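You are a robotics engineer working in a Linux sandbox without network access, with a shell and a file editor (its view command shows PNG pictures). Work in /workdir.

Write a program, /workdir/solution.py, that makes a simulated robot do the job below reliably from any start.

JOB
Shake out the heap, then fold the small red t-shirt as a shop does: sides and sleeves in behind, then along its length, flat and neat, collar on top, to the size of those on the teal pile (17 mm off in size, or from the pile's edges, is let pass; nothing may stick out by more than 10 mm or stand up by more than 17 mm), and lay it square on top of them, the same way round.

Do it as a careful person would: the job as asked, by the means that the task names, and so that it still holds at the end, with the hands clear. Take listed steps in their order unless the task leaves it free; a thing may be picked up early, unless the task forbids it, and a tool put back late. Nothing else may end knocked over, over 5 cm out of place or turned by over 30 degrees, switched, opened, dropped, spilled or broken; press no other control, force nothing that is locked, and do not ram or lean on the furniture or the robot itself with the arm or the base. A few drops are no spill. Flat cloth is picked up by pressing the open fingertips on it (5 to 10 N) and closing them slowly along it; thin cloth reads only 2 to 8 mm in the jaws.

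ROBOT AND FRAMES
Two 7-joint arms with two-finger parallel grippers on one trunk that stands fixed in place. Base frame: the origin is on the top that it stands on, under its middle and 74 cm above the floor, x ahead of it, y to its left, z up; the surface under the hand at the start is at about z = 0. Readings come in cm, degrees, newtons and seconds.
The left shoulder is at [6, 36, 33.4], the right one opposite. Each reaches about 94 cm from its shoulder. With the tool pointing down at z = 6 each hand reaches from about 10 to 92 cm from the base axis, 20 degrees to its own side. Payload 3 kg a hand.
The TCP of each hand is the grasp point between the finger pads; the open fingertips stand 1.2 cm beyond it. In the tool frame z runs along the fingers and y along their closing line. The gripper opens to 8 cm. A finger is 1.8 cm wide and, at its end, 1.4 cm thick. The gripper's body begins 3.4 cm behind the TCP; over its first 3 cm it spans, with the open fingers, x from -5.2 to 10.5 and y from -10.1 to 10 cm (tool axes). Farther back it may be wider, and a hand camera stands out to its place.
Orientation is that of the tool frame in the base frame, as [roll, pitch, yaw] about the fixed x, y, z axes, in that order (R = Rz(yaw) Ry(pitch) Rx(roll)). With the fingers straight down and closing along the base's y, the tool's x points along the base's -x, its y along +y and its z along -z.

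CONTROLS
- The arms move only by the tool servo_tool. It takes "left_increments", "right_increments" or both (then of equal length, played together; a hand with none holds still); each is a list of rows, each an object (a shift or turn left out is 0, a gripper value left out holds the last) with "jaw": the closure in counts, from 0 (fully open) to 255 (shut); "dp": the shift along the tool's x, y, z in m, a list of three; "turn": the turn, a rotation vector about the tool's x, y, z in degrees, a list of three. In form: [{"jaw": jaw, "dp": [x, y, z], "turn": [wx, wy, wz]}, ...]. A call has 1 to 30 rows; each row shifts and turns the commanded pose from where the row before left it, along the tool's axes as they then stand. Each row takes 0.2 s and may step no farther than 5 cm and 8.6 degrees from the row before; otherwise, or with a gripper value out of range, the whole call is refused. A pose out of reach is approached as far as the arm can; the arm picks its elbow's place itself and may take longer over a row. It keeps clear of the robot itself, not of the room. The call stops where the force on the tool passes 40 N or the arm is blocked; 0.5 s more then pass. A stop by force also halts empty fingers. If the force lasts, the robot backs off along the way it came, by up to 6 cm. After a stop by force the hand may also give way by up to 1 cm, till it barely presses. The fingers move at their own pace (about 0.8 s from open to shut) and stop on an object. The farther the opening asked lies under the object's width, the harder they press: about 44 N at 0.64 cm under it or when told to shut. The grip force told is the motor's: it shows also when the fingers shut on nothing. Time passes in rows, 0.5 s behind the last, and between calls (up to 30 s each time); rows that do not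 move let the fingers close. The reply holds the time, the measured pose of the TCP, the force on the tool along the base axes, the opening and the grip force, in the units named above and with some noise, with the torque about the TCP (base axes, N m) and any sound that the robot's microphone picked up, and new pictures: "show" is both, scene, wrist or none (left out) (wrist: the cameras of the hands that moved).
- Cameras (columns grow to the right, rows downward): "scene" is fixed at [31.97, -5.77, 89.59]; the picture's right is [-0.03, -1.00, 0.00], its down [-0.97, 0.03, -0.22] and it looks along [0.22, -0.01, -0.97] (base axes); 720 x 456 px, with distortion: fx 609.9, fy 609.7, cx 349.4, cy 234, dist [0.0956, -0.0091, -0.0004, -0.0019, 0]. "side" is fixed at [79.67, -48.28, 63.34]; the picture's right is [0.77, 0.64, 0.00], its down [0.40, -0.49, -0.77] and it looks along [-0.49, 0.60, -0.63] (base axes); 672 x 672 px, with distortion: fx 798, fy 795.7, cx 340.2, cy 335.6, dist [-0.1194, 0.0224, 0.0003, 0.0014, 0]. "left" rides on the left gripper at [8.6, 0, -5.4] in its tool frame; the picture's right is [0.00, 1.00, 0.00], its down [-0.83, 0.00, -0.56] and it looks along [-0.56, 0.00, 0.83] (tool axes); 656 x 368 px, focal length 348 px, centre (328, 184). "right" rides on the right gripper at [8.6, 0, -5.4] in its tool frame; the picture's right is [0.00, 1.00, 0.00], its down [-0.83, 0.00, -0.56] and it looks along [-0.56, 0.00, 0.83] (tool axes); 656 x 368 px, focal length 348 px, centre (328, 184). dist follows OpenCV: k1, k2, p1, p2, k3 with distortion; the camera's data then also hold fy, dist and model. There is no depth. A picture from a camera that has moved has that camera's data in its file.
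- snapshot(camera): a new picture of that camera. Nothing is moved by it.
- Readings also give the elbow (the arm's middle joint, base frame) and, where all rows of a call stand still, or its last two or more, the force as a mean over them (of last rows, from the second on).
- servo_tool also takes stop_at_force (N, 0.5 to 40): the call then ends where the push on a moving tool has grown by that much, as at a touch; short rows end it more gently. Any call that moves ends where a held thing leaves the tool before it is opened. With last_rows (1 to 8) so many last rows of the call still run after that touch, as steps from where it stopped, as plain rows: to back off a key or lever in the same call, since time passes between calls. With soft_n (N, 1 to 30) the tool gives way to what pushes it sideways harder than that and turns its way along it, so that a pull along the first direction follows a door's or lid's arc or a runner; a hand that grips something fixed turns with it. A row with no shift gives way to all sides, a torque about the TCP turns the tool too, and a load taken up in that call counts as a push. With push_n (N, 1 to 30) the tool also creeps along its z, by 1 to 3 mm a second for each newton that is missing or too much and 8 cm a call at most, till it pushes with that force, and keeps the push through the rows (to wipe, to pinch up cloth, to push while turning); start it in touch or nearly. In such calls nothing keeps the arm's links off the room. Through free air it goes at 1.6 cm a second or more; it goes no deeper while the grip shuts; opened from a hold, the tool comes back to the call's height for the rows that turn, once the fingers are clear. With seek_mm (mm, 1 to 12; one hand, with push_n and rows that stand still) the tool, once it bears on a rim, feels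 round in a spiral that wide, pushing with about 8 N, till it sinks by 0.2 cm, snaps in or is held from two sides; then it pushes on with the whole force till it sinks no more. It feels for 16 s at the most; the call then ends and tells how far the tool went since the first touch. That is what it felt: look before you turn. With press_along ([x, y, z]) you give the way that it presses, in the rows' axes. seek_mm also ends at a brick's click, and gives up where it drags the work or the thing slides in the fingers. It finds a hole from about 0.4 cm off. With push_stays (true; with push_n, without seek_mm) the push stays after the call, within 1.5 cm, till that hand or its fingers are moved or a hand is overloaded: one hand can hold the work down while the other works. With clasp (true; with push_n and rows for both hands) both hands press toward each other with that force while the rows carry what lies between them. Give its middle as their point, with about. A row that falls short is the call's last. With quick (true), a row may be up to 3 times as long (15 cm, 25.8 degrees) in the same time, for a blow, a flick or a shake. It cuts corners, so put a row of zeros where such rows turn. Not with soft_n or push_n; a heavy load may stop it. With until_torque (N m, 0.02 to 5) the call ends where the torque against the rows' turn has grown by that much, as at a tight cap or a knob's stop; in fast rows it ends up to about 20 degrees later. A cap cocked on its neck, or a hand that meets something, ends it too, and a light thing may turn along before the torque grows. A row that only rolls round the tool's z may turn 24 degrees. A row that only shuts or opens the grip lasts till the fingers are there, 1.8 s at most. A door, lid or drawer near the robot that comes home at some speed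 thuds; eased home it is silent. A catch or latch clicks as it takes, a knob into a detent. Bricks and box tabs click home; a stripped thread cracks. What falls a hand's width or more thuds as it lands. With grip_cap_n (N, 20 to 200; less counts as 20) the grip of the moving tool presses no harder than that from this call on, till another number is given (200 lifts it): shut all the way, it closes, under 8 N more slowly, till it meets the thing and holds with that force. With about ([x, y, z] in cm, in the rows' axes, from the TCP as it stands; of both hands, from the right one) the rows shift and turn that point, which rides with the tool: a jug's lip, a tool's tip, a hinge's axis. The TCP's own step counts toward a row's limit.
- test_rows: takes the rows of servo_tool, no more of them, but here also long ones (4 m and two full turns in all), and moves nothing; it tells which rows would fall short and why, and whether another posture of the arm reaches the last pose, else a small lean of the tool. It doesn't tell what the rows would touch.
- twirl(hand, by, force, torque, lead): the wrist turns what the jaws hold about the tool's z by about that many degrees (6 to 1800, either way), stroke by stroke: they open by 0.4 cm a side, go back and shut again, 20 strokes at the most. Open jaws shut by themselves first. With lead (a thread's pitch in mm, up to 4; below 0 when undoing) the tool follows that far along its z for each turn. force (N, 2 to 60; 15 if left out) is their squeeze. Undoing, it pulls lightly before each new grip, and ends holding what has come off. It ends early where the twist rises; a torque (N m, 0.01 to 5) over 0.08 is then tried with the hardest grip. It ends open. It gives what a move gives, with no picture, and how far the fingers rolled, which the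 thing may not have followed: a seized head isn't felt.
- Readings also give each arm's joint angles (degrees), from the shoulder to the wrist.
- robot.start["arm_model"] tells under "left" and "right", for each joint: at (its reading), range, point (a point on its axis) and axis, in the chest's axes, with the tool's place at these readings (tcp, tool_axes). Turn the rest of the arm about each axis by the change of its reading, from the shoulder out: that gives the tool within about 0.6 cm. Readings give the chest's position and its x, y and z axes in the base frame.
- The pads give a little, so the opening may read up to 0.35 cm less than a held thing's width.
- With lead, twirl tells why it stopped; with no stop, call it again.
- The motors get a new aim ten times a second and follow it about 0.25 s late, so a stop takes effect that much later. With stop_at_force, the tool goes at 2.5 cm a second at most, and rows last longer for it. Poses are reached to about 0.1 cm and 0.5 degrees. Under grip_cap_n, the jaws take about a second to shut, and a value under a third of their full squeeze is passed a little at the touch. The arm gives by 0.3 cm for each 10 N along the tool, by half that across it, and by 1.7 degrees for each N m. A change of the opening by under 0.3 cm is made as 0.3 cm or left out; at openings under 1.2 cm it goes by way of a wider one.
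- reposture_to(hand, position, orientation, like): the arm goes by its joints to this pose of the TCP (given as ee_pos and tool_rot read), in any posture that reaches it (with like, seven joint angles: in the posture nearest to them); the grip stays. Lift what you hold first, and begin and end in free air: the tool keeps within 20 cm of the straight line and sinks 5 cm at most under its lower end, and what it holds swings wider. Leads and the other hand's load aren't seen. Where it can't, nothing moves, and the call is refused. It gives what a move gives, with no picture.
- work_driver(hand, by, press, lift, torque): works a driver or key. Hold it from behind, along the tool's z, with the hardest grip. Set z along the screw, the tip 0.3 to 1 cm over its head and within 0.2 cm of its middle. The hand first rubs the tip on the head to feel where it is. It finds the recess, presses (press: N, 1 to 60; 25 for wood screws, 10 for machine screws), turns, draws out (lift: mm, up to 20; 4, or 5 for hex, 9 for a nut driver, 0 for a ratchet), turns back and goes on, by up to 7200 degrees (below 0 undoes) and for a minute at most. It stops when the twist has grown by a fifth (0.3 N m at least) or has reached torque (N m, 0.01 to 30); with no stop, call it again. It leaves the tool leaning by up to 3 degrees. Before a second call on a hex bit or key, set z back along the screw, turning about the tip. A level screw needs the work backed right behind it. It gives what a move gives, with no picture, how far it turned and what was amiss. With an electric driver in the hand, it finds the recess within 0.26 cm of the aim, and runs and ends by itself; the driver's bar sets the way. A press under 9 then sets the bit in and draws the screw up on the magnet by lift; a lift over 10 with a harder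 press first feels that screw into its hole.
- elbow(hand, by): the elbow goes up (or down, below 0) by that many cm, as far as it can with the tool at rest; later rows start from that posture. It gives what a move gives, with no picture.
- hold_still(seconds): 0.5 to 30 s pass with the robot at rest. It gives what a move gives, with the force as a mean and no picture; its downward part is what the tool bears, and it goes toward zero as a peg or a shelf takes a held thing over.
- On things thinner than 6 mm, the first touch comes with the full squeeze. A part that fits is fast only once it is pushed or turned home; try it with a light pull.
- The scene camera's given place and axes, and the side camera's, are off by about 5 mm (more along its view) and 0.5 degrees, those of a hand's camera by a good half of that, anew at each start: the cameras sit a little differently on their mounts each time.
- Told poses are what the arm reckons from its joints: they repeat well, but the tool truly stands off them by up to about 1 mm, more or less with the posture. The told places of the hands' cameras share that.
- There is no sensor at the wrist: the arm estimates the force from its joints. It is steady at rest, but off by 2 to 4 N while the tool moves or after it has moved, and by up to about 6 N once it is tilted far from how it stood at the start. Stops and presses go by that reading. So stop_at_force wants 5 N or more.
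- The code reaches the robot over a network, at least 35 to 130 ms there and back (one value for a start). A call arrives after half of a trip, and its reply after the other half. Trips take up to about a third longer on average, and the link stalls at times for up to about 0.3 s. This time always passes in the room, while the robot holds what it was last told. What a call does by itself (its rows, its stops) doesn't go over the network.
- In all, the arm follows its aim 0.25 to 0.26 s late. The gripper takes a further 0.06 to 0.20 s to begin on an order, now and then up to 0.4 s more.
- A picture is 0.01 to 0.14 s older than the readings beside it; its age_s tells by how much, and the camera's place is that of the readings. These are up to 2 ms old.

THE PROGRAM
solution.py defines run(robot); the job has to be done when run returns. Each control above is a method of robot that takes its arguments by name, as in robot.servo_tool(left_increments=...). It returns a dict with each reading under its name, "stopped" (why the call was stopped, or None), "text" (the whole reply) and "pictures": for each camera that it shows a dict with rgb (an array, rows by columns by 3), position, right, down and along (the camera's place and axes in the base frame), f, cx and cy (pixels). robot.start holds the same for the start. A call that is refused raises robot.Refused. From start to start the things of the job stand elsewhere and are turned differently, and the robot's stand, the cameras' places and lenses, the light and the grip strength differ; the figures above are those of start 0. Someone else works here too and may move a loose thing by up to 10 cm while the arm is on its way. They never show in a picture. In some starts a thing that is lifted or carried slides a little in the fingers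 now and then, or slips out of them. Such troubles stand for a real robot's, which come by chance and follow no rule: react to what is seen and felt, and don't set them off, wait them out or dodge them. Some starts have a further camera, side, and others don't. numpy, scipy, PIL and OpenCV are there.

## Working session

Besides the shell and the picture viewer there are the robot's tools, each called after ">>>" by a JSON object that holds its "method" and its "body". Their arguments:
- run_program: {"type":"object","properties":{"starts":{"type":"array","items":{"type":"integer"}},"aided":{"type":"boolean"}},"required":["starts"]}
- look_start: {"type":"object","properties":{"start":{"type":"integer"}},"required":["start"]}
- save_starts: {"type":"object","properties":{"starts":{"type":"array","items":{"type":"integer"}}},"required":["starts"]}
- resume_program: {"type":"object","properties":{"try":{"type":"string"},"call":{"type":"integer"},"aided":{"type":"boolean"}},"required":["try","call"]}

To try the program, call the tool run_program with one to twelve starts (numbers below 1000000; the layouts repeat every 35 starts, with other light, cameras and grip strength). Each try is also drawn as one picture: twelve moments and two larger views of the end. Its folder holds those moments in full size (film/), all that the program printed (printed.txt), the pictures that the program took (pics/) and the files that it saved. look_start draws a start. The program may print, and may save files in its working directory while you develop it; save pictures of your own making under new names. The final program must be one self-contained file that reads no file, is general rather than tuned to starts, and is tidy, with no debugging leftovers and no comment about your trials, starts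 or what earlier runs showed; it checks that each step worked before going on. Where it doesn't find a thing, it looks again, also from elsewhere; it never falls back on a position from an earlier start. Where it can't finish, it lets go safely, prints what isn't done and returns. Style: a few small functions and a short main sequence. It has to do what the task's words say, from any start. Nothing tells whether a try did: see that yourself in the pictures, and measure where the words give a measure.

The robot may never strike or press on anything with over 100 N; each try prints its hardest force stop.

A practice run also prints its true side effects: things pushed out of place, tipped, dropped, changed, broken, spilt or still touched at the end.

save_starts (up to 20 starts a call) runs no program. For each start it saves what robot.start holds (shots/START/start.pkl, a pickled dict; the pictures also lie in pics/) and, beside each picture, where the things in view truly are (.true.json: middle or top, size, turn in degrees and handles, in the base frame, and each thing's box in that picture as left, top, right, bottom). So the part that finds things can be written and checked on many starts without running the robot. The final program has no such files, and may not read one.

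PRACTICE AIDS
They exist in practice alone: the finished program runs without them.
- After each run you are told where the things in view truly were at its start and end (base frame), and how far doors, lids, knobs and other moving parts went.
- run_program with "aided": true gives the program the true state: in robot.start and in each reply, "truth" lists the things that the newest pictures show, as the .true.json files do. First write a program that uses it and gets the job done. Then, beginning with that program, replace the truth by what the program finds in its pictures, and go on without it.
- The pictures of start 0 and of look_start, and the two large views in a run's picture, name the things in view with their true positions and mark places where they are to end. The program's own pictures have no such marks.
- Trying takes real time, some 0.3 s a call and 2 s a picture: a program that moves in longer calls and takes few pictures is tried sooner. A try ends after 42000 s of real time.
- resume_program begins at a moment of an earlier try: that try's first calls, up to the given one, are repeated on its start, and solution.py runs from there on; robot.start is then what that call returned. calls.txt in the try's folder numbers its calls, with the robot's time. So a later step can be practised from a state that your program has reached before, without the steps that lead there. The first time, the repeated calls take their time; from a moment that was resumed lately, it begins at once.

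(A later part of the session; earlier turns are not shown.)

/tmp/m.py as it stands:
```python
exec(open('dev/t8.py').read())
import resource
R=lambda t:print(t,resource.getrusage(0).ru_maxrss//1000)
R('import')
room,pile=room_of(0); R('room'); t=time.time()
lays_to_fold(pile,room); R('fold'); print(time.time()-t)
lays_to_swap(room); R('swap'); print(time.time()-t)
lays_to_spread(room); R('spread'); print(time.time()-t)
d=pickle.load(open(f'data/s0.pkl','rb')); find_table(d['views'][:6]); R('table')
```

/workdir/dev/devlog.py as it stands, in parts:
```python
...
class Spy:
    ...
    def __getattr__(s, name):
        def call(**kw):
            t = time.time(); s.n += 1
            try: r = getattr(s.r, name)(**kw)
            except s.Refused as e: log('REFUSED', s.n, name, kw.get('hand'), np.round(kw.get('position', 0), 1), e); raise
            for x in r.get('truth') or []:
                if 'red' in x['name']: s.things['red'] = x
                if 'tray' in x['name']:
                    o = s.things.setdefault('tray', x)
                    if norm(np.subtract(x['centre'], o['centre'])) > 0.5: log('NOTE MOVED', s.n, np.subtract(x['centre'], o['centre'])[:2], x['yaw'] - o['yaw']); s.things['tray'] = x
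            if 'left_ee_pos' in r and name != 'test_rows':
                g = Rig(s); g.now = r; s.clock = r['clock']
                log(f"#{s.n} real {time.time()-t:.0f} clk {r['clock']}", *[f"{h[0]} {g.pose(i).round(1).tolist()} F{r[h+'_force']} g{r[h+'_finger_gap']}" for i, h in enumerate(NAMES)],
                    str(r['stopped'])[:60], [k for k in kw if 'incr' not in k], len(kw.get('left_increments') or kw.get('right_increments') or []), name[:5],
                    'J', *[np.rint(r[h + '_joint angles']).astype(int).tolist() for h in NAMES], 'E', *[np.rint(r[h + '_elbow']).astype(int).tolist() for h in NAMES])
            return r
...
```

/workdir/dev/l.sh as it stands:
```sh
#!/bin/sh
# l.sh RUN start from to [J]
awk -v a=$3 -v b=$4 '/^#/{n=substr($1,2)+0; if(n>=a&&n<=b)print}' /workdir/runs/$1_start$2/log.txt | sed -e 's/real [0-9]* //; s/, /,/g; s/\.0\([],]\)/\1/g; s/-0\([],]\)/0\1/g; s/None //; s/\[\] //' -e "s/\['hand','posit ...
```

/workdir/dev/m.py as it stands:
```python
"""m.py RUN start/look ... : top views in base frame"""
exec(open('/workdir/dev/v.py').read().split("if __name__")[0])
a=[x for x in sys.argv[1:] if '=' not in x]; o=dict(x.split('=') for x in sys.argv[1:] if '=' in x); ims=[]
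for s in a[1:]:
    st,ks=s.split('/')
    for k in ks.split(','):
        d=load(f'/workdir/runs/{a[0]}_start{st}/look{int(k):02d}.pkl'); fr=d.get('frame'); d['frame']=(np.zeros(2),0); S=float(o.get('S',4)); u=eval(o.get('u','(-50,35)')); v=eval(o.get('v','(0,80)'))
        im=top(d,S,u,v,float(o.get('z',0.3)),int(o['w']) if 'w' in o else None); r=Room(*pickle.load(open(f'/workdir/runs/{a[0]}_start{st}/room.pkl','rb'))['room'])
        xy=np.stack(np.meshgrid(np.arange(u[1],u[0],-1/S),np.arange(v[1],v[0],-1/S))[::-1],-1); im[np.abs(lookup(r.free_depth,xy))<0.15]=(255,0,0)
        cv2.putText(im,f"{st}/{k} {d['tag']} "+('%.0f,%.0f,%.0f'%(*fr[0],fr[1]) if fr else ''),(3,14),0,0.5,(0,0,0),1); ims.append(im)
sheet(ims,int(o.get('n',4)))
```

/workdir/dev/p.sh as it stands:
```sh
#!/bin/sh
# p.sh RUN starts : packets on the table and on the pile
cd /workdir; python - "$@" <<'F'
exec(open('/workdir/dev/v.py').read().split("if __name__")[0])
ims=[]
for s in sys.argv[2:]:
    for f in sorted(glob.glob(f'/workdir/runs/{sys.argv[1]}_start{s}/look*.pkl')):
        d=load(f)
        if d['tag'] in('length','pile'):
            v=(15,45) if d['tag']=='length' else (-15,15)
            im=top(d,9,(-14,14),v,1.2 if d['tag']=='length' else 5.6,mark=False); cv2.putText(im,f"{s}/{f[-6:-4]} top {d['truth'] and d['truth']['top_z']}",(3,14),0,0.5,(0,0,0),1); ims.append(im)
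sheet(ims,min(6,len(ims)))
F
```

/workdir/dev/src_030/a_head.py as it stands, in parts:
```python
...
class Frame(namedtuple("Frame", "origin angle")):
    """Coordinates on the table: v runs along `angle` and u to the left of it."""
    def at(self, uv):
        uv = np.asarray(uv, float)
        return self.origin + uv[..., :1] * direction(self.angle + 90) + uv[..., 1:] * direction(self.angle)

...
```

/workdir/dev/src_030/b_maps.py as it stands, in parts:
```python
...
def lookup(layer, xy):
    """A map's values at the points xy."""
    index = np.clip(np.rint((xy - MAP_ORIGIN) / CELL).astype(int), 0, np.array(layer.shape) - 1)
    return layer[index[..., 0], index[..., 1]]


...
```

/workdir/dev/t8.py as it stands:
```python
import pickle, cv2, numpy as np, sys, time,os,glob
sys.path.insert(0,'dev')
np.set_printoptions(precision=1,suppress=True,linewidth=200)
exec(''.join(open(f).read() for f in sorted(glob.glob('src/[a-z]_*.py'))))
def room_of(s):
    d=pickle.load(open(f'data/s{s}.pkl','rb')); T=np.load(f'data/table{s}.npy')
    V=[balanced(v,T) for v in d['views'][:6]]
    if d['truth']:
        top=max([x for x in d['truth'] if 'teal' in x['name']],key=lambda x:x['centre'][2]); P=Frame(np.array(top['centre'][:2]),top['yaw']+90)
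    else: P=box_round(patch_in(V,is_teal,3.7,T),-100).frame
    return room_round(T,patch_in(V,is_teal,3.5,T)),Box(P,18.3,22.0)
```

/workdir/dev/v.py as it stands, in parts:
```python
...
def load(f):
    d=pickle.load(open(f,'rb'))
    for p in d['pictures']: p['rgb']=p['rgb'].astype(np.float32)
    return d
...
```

```bash
cd /workdir; sed -i "s/if 'tray' in x\['name'\]/if 'shirt tray' in x['name']/" dev/devlog.py; sed -i 's/ | if \[/ | sed "s\/ F\\[[^]]*\\]\/\/g; s\/clk [0-9.]* \/\/" | if [/' dev/l.sh; for a in "143 29 32" "167 29 31" "165 28 30" "148 30 32" "173 30 32" "150 18 23" "158 85 86"; do echo == $a; sh dev/l.sh 034 $a J | sed "s/stopped in row.*force'\]/TAUT/" | cut -c1-220; done; grep REFUSED runs/034_start150/log.txt | cut -c1-120
```

```text
== 143 29 32
#29 l [21.3,-7.3,47.1,-30.2,0,0.2] g0.64 r [39.8,-17.9,47.1,149.8,-8.8,4.7] g0.29 ['hand','by'] 0 elbow J [44,-20,22,116,7,83,34] [30,-28,-5,123,6,90,-124] E [1,36,66] [0,-40,65]
#30 l [13.1,-2.6,47.1,-30,-21.5,12] g0.61 r [47.9,-22.5,47,150.1,-2.1,1] g0.29 TAUT 27 servo J [46,-19,20,114,21,104,35] [27,-21,-8,118,-1,84,-131] E [2,36,66] [3,-39,66]
#31 l [13.6,-2.8,47.1,-29.9,-22,12.3] g0.61 r [47.4,-22.3,46.9,150.3,-1.9,1.1] g0.29 ['quick'] 8 servo J [44,-18,21,113,21,105,35] [27,-22,-8,119,-1,84,-130] E [2,36,66] [3,-39,66]
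#32 l [7.1,-14,42.8,-30,25.1,7] g0.61 r [40.1,-35.1,42.2,150.1,-7.8,-35.1] g0.29 30 servo J [162,-10,-59,108,-31,91,78] [22,-29,-1,134,-30,96,-126] E [10,30,65] [-2,-39,65]
== 167 29 31
#29 l [48.8,16.7,47,-139.9,-0.1,0.1] g0.35 r [18,-9,46.9,39.8,-19.5,-16.1] g0.31 TAUT 27 servo J [52,-18,-24,114,-7,83,-109] [33,-32,19,124,14,112,10] E [7,40,66] [-4,-39,64]
#30 l [48.4,16.3,47,-139.9,0.2,0.1] g0.35 r [18.4,-8.7,47,39.8,-19.7,-16.9] g0.31 ['quick'] 8 servo J [52,-18,-22,115,-7,82,-109] [32,-31,20,123,14,113,10] E [7,40,66] [-4,-39,65]
#31 l [33.6,33.9,42.3,-140.4,-35.1,-2.3] g0.35 r [4.3,8.1,42.6,40.1,15.2,-16.6] g0.31 30 servo J [45,-33,-35,128,-5,113,-121] [163,-18,-56,111,-24,101,71] E [1,47,64] [13,-31,65]
== 165 28 30
#28 l [15.6,4.7,47,-29.6,-21.8,14.1] g0.38 r [51.3,-15.7,46.9,149.9,0.1,0] g0.28 TAUT 27 servo J [51,-27,10,122,16,108,31] [18,-12,5,110,1,82,-127] E [1,41,65] [7,-35,66]
#29 l [16,4.5,46.9,-29.8,-22.1,14.4] g0.38 r [50.9,-15.6,46.9,149.7,0.2,0] g0.28 ['quick'] 8 servo J [49,-26,11,121,16,108,30] [18,-12,5,111,1,82,-126] E [1,40,65] [7,-35,66]
#30 l [5.2,-14.2,42.6,-29.8,22.1,-12.7] g0.38 r [39.9,-35,42.5,150.1,-24.3,-2.3] g0.28 30 servo J [162,-30,-52,123,-50,79,96] [11,-23,-7,124,-3,103,-145] E [19,33,63] [2,-38,66]
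== 148 30 32
#30 l [13.2,1.3,47,-29.8,-15.6,7.8] g0.35 r [50,-20,46.8,150.2,-0.2,-0.1] g0.29 TAUT 27 servo J [44,-30,20,123,20,101,31] [14,-17,5,115,2,82,-132] E [-3,41,65] [5,-36,66]
#31 l [13.6,1.2,47,-29.9,-15.9,8.4] g0.35 r [49.5,-19.9,46.9,150.2,0,-0.1] g0.29 ['quick'] 8 servo J [43,-30,20,122,20,101,31] [14,-17,5,115,2,82,-131] E [-3,40,65] [4,-36,66]
#32 l [5.7,-12.6,1,-29.8,-17.4,10] g0.35 r [41.7,-33.4,1,150.2,0.2,0.1] g0.29 28 servo J [70,31,15,129,16,34,41] [0,18,2,160,-11,2,-138] E [12,14,56] [24,-36,61]
== 173 30 32
#30 l [5.3,-11.9,1,-40,-15.5,13.3] g0.54 r [37.6,-39.6,1,139.9,-7.3,6.2] g0.26 24 servo J [67,32,19,129,7,36,38] [-10,15,5,162,21,12,-166] E [13,14,56] [22,-38,62]
#31 l [3.8,-13.5,3.9,-40,-15.3,13.1] g3.96 r [36.4,-41.2,6,139.8,-7.8,6.2] g3.94 9 servo J [68,29,20,127,7,40,41] [-10,2,0,166,13,22,-162] E [12,15,57] [15,-37,65]
#32 l [3.8,-13.5,3.9,-40,-15.3,13.1] g3.96 r [36.3,-41.1,7.5,139.8,-7.8,6.2] g3.94 2 servo J [68,29,20,127,7,40,41] [-10,-2,0,166,11,25,-160] E [12,15,57] [13,-37,65]
== 150 18 23
#18 l [45.4,29.1,32,-45,-0.1,-0.1] g8.02 r [43.6,-49.7,32,44.7,0.1,0.1] g8.02 repos J [10,-26,0,145,0,61,-35] [-19,-26,-1,145,-1,61,-64] E [0,37,65] [0,-34,65]
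#21 l [47.1,22,44,-90.1,0.1,0.1] g8.02 r [43.6,-49.7,32,45.2,0.1,0.1] g8.02 repos J [21,-23,-2,125,-1,78,-70] [-19,-26,-1,145,-1,61,-65] E [2,38,66] [0,-34,65]
#22 l [45.4,29.1,32,-44.7,0.1,0.1] g8.02 r [43.6,-49.7,32,45.2,0.1,0.1] g8.02 repos J [10,-26,0,145,0,61,-34] [-19,-26,-1,145,-1,61,-65] E [0,37,65] [0,-34,65]
== 158 85 86
#85 l [32.4,-40.5,16,-1.2,-0.4,-19.8] g2.44 r [64.9,-45.1,16,178.8,-0.2,0] g2.4 repos J [65,49,6,75,4,38,65] [-19,20,10,117,-5,44,-184] E [17,9,48] [24,-41,60]
#86 l [32.4,-40.4,4,-1.1,0.1,-1.3] g3.34 r [65,-45.2,1,178.8,0.1,-0.1] g3.4 4 servo J [70,80,1,29,-1,70,70] [-17,38,8,115,-10,28,-180] E [17,5,30] [31,-43,53]
REFUSED 16 reposture_to right [25.9 12.8 41.7] it found no way there; nothing moved
REFUSED 17 reposture_to right [25.9 12.8 41.7] it found no way there; nothing moved
REFUSED 19 reposture_to right [25.9 12.8 41.7] it found no way there; nothing moved
REFUSED 20 reposture_to right [25.9 12.8 41.7] it found no way there; nothing moved
REFUSED 23 reposture_to right [25.9 12.8 41.7] it found no way there; nothing moved
```

```bash
cd /workdir; sh dev/p.sh 034 140 144 145; cp viz/a.jpg viz/c.jpg; python dev/v.py 034 140 144 145 156 tags=flat,side S=4.5 u=-26,26 v=-4,46 n=6 nomark=1; python - <<'E'
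import cv2,numpy as np,glob
a=cv2.imread('viz/a.jpg');c=cv2.imread('viz/c.jpg');c=np.pad(c,((0,0),(0,a.shape[1]-c.shape[1]),(0,0)))
cv2.imwrite('viz/a.jpg',np.vstack([a,c]))
E
sh dev/l.sh 034 156 64 75 | cut -c1-160;  sh dev/l.sh 034 156 100 102 | cut -c1-160; sh dev/l.sh 034 144 136 139 | cut -c1-160
```

```text
#64 l [43.6,22.3,32,-45,-0.2,0.1] g4.03 r [43.7,-17,51.5,-9.9,-7.8,1.6] g3.95 repos
#66 l [43.6,22.3,32,-45,-0.2,0.1] g4.03 r [67.4,-21.7,22.7,-11.5,-10.9,2.2] g3.95 repos
#68 l [43.6,22.4,32,-45,-0.2,0.1] g4.03 r [69.6,-22.1,22.8,168.3,11,-2.2] g3.95 repos
#70 l [32.1,0.9,16,-11.8,4.8,-0.9] g4.03 r [69.6,-22.1,22.8,168.3,10.9,-2.3] g3.95 repos
#71 l [32.1,0.9,16,-11.7,4.8,-0.9] g4.03 r [64.6,-2.8,16,168.4,0,0.1] g3.95 repos
#72 l [36.1,0.5,1,-11.3,4.9,-1.1] g3.43 r [60.6,-2.5,1,168.4,0,0] g3.35 4 servo
#73 l [36.1,0.5,1,-11.4,4.9,-0.8] g3.43 r [60.7,-2.5,0.3,168.3,0.2,-0.1] g3.38 ['push_n'] 7 servo
#74 l [36.1,0.5,1,-11.4,4.9,-0.8] g3.43 r [60.8,-2.5,0.3,168.3,0.2,-0.2] g3.38 ['push_n'] 4 servo
#75 l [35.8,-1.1,1,-11.6,4.9,-0.9] g0.21 r [60.4,-4.1,0.3,168.4,0.2,0] g0.39 10 servo
#100 l [33.8,-3.3,16,-100.5,-3.6,-19.8] g2.42 r [41.5,-16.3,49.8,-11.4,-7.8,1.7] g2.44 repos
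#101 l [33.8,-3.3,16,-100.5,-3.7,-19.8] g2.42 r [29.4,-24.8,15.9,79.3,-20.2,-31.1] g2.44 repos
#102 l [33,-6.9,2,-100.6,-4.1,-19] g3.61 r [30.1,-20.8,2.1,79.2,-4.1,-20.3] g3.64 stopped in row 4 (left hand): the force on the tool passed i 4 servo
#136 l [43.6,22.3,32,-44.9,0.1,0.1] g2.44 r [29.8,4.7,24.2,168.5,-9.8,2.1] g3.02 repos
#137 l [43.6,22.4,32,-44.9,0.1,-0.1] g2.44 r [32.2,7.9,9.2,168.5,-9.5,1.8] g2.02 4 servo
#138 l [43.6,22.3,32,-45,0.1,-0.1] g2.44 r [33,11.4,9.2,168.5,-9.8,2] g2.02 30 servo
```

View /workdir/viz/a.jpg

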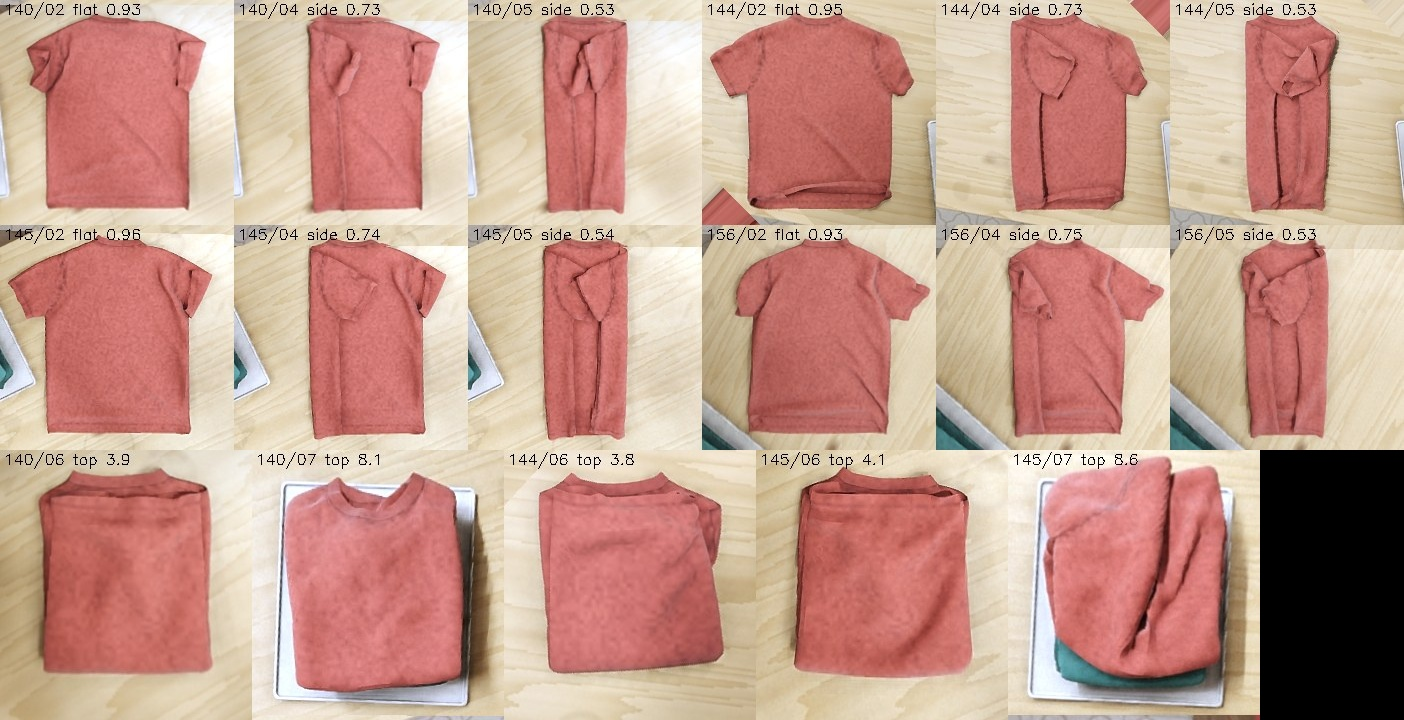

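```bash
cd /workdir; cat > dev/t30.py <<'E'
exec(open('dev/t8.py').read())
for s in list(range(33))+[34]:
    d=pickle.load(open(f'data/s{s}.pkl','rb')); T=[x for x in d['truth'] or [] if 'shirt tray' in x['name']]
    if not T: continue
    t=T[0]
    if s==0: print(t)
    room,pile=room_of(s); C=Frame(np.array(t['centre'][:2]),t['yaw']).at(np.array([(1,1),(1,-1),(-1,1),(-1,-1)])*np.array(t['size'][1::-1])/2)
    print(s,lookup(room.tray_depth,C),end=' | ')
E
python dev/t30.py; python dev/m.py 034 156/0,1,2,4
```

```text
{'name': 't-shirt tray', 'centre': [54.1, 26.5, 0.5], 'size': [24.0, 27.0, 0.9], 'yaw': 66.0, 'tilt': 0, 'foot_top_z': [0.0, 0.9]}
0 [-0.5 -0.7 -0.3 -0.5] | 1 [-0.5 -0.1 -0.1 -0.1] | 2 [-0.2 -0.3 -0.1  0.1] | 3 [-0.5 -0.5  0.5  0.3] | 5 [-0.5 -0.3 -0.3 -0.9] | 6 [-0.7 -0.7  0.1 -1.1] | 7 [ 0.5 -0.3 -0.1 -0.9] | 8 [ 0.1 -0.6  0.7 -0.7] | 9 [ 0.1 -0.3  0.3 -0.5] | 10 [-0.3 -0.8  0.3 -0.7] | 11 [-1.1 -0.5 -0.3 -0.5] | 12 [ 0.5 -0.1  0.5 -0.9] | 13 [-0.5 -0.3 -0.1 -0.1] | 14 [ 0.1 -0.2  0.5 -0.1] | 15 [-0.3 -0.3  0.7 -0.1] | 16 [-0.5 -0.7  0.2 -0.6] | 17 [-0.1 -0.2  0.5  0.1] | 18 [-0.3 -0.7  0.3 -0.8] | 19 [-0.1 -0.7  0.5 -0.9] | 20 [-0.3 -0.7  0.3 -0.3] | 21 [ 0.1 -0.9  0.3 -1.1] | 22 [-0.7 -0.9  0.1 -0.5] | 23 [-0.5 -0.2  0.3 -0.6] | 24 [-0.1 -0.1  0.1 -0.3] | 25 [-0.3 -0.3  0.5 -0.3] | 26 [-0.5 -0.6  0.3 -1.2] | 27 [-0.1 -0.5  0.5 -0.2] | 28 [-0.1 -0.7  0.5 -1.1] | 29 [-0.3 -0.1  0.2 -0.3] | 30 [-0.7 -0.1 -0.1 -0.7] | 31 [ 0.2 -0.1  0.2 -0.1] | 32 [-0.5 -0.1  0.1 -0.5] | 34 [-0.2 -0.6  0.5 -0.1] | 
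```

View /workdir/viz/a.jpg

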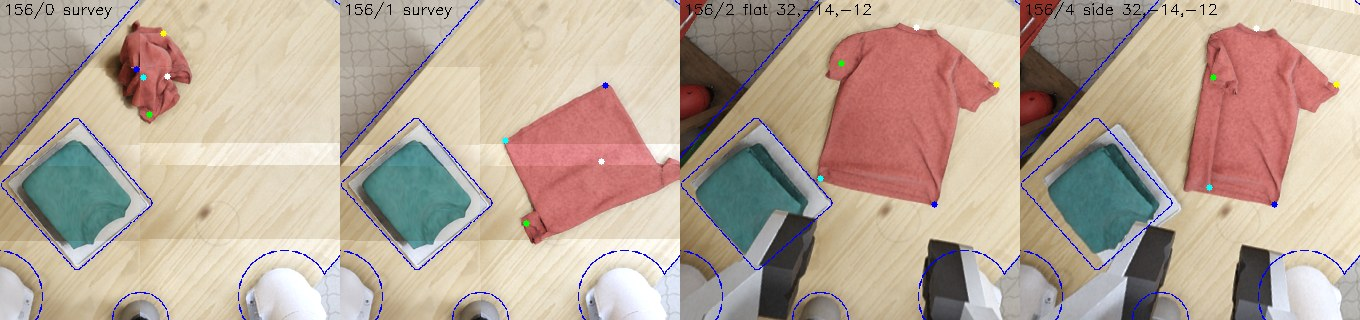

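```bash
cd /workdir && wc -l src/*.py && cat src/a_*.py src/b_*.py
```

```text
   70 src/a_head.py
  122 src/b_maps.py
  289 src/c_arms.py
  244 src/d_seeing.py
  134 src/e_plans.py
  141 src/f_hands.py
  231 src/g_steps.py
 1231 total
"""Shake out a red t-shirt, fold it as a shop does and lay it on the teal pile.

Lengths are in cm and angles in degrees, in the robot's base frame. The shirt's own
coordinates are u (across, from the middle) and v (from the hem toward the collar).
"""
from collections import namedtuple
from contextlib import suppress
from functools import reduce
from itertools import product

import cv2
import numpy as np
from scipy.optimize import minimize
from scipy.spatial.transform import Rotation

LEFT, RIGHT = BOTH = (0, 1)
NAMES = ("left", "right")
SIDES = np.array([1, -1])


class Trouble(Exception):
    """A step did not come out as it should."""


def require(condition, complaint):
    if not condition:
        raise Trouble(complaint)


# ---------------------------------------------------------------- plane geometry

def norm(v):
    return np.linalg.norm(v, axis=-1)


def unit(v):
    v = np.asarray(v, float)
    return v / np.maximum(norm(v), 1e-9)[..., None]


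def heading(v):
    return np.degrees(np.arctan2(v[..., 1], v[..., 0]))


def direction(angle):
    return np.stack([np.cos(np.radians(angle)), np.sin(np.radians(angle))], -1)


def wrap(angle, middle=0, period=360):
    return (angle - middle + period / 2) % period - period / 2 + middle


class Frame(namedtuple("Frame", "origin angle")):
    """Coordinates on the table: v runs along `angle` and u to the left of it."""

    def at(self, uv):
        uv = np.asarray(uv, float)
        return self.origin + uv[..., :1] * direction(self.angle + 90) + uv[..., 1:] * direction(self.angle)

    def local(self, xy):
        return (xy - self.origin) @ direction(np.array([self.angle + 90, self.angle])).T


def trace(corners, step=1.0):
    """Evenly spaced points along a polyline."""
    corners = np.asarray(corners, float)
    run = np.r_[0, np.cumsum(norm(np.diff(corners, axis=0)))]
    at = np.linspace(0, run[-1], max(int(round(run[-1] / step)), 1) + 1)
    return np.stack([np.interp(at, run, column) for column in corners.T], -1)


# ---------------------------------------------------------------- pictures as maps of the table

CELL = 0.2
MAP_ORIGIN = np.array([-6.0, -76.0])
MAP_XY = (MAP_ORIGIN + CELL * np.stack(np.mgrid[:530, :760], -1)).astype(np.float32)
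FINGER_ROW = 272  # below this row a hand camera sees its own fingers


def sample(picture, xy, z):
    """Colours that a hand camera saw at the points xy of height z, and whether it saw them."""
    ray = np.concatenate([xy, np.full(xy.shape[:-1] + (1,), z)], -1) - picture["position"]
    depth = np.maximum(ray @ picture["along"], 1e-3)
    column = picture["f"] * (ray @ picture["right"]) / depth + picture["cx"]
    row = picture["f"] * (ray @ picture["down"]) / depth + picture["cy"]
    seen = (column > 1) & (column < picture["rgb"].shape[1] - 2) & (row > 1) & (row < FINGER_ROW)
    colours = cv2.remap(picture["rgb"].astype(np.float32), column.astype(np.float32), row.astype(np.float32),
                        cv2.INTER_LINEAR, borderMode=cv2.BORDER_REPLICATE)
    return colours + 1e-3, seen


def lookup(layer, xy):
    """A map's values at the points xy."""
    index = np.clip(np.rint((xy - MAP_ORIGIN) / CELL).astype(int), 0, np.array(layer.shape) - 1)
    return layer[index[..., 0], index[..., 1]]


def area(mask):
    return mask.sum() * CELL ** 2


def opened(mask, size):
    disc = cv2.getStructuringElement(cv2.MORPH_ELLIPSE, (int(size / CELL) | 1,) * 2)
    return cv2.morphologyEx(mask.astype(np.uint8), cv2.MORPH_OPEN, disc) > 0


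def depth_in(mask):
    """Distance from a mask's edge: positive inside, negative outside."""
    inside, outside = (cv2.distanceTransform(np.pad(m, 1, constant_values=rim).astype(np.uint8), cv2.DIST_L2, 5)
                       for m, rim in ((mask, False), (~mask, True)))
    return CELL * np.where(mask, inside[1:-1, 1:-1] - 0.5, 0.5 - outside[1:-1, 1:-1])


def largest(mask, convex=False):
    """The largest patch of a mask, with its holes filled."""
    contours, _ = cv2.findContours(mask.astype(np.uint8), cv2.RETR_EXTERNAL, cv2.CHAIN_APPROX_NONE)
    patch = np.zeros(mask.shape, np.uint8)
    if contours:
        contour = max(contours, key=cv2.contourArea)
        cv2.fillPoly(patch, [cv2.convexHull(contour) if convex else contour], 1)
    return patch > 0


def tints(colours):
    """Log ratios red to green and green to blue, which shadows hardly change."""
    return np.log(colours[..., 0] / colours[..., 1]), np.log(colours[..., 1] / colours[..., 2])


def balanced(picture, table):
    """The picture with its colours scaled so that the table's wood, which is bright and yellow, is neutral."""
    colours, seen = sample(picture, MAP_XY[::3, ::3], 0)
    wood = colours[seen & table[::3, ::3]]
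    require(len(wood) > 50, "the table is not in view")
    wood = wood[wood[:, 1] >= 0.7 * np.percentile(wood[:, 1], 93)]
    wood = wood[tints(wood)[1] >= np.percentile(tints(wood)[1], 45)]
    return dict(picture, rgb=(picture["rgb"] + np.float32(4)) / np.median(wood, axis=0))


def is_red(colours):
    redness, yellowness = tints(colours)
    return redness - 0.5 * yellowness > 0.24


def is_teal(colours):
    return tints(colours)[0] < -0.42


def agreed(pictures, test, z, xy=MAP_XY):
    """Where the test holds at height z in every picture that shows the place."""
    passed, shown = np.ones(xy.shape[:2], bool), np.zeros(xy.shape[:2], bool)
    for picture in pictures:
        colours, seen = sample(picture, xy, z)
        passed &= test(colours) | ~seen
        shown |= seen
    return passed & shown


def best_span(places, weights):
    """The interval of places, to the nearest half cm, whose weights have the greatest sum."""
    sums = np.r_[0, np.cumsum(np.bincount(np.rint(2 * (places - places.min())).astype(int), weights))]
    end = np.argmax(sums - np.minimum.accumulate(sums))
    return places.min() - 0.25 + np.array([np.argmin(sums[:end + 1]), end]) / 2


def best_rectangle(votes):
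    """Mask of the rectangle that gathers the most votes."""
    xy, weights = MAP_XY[::4, ::4].reshape(-1, 2), votes[::4, ::4].ravel()
    found = []
    for angle in np.arange(0.5, 90):
        frame = Frame(np.zeros(2), angle)
        uv, spans = frame.local(xy), np.zeros((2, 2))
        within = weights > -np.inf
        for axis in (0, 1) * 3:
            spans[axis] = best_span(uv[:, axis], np.where(within, weights, 0) + 0.5 * (not spans.any()))
            within = (uv[:, axis] > spans[axis, 0]) & (uv[:, axis] < spans[axis, 1])
        found.append((weights[((uv > spans[:, 0]) & (uv < spans[:, 1])).all(1)].sum(), frame, spans))
    _, frame, spans = max(found, key=lambda entry: entry[0])
    uv = frame.local(MAP_XY)
    return ((uv > spans[:, 0]) & (uv < spans[:, 1])).all(-1)


def find_table(pictures):
    """The table's top: the rectangle that is most like the wood right in front of the robot."""
    votes, shown = np.zeros(MAP_XY.shape[:2]), np.zeros(MAP_XY.shape[:2])
    for picture in pictures:
        colours, seen = sample(balanced(picture, norm(MAP_XY - (34, 0)) < 33), MAP_XY, 0)
        red, green, blue = np.moveaxis(cv2.blur(colours, (5, 5)), -1, 0)
        woodiness = 1.35 * np.minimum(1.06 * red, green) - blue
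        vote = np.clip(8 * (woodiness / np.percentile(woodiness[seen], 96) - 0.66), -1, 1)
        votes += seen * np.where((red > 1.4 * green) | (green > 1.4 * red), -0.1, vote)
        shown += seen
    return best_rectangle(np.where(shown > 0, votes / np.maximum(shown, 1), -0.05))
```

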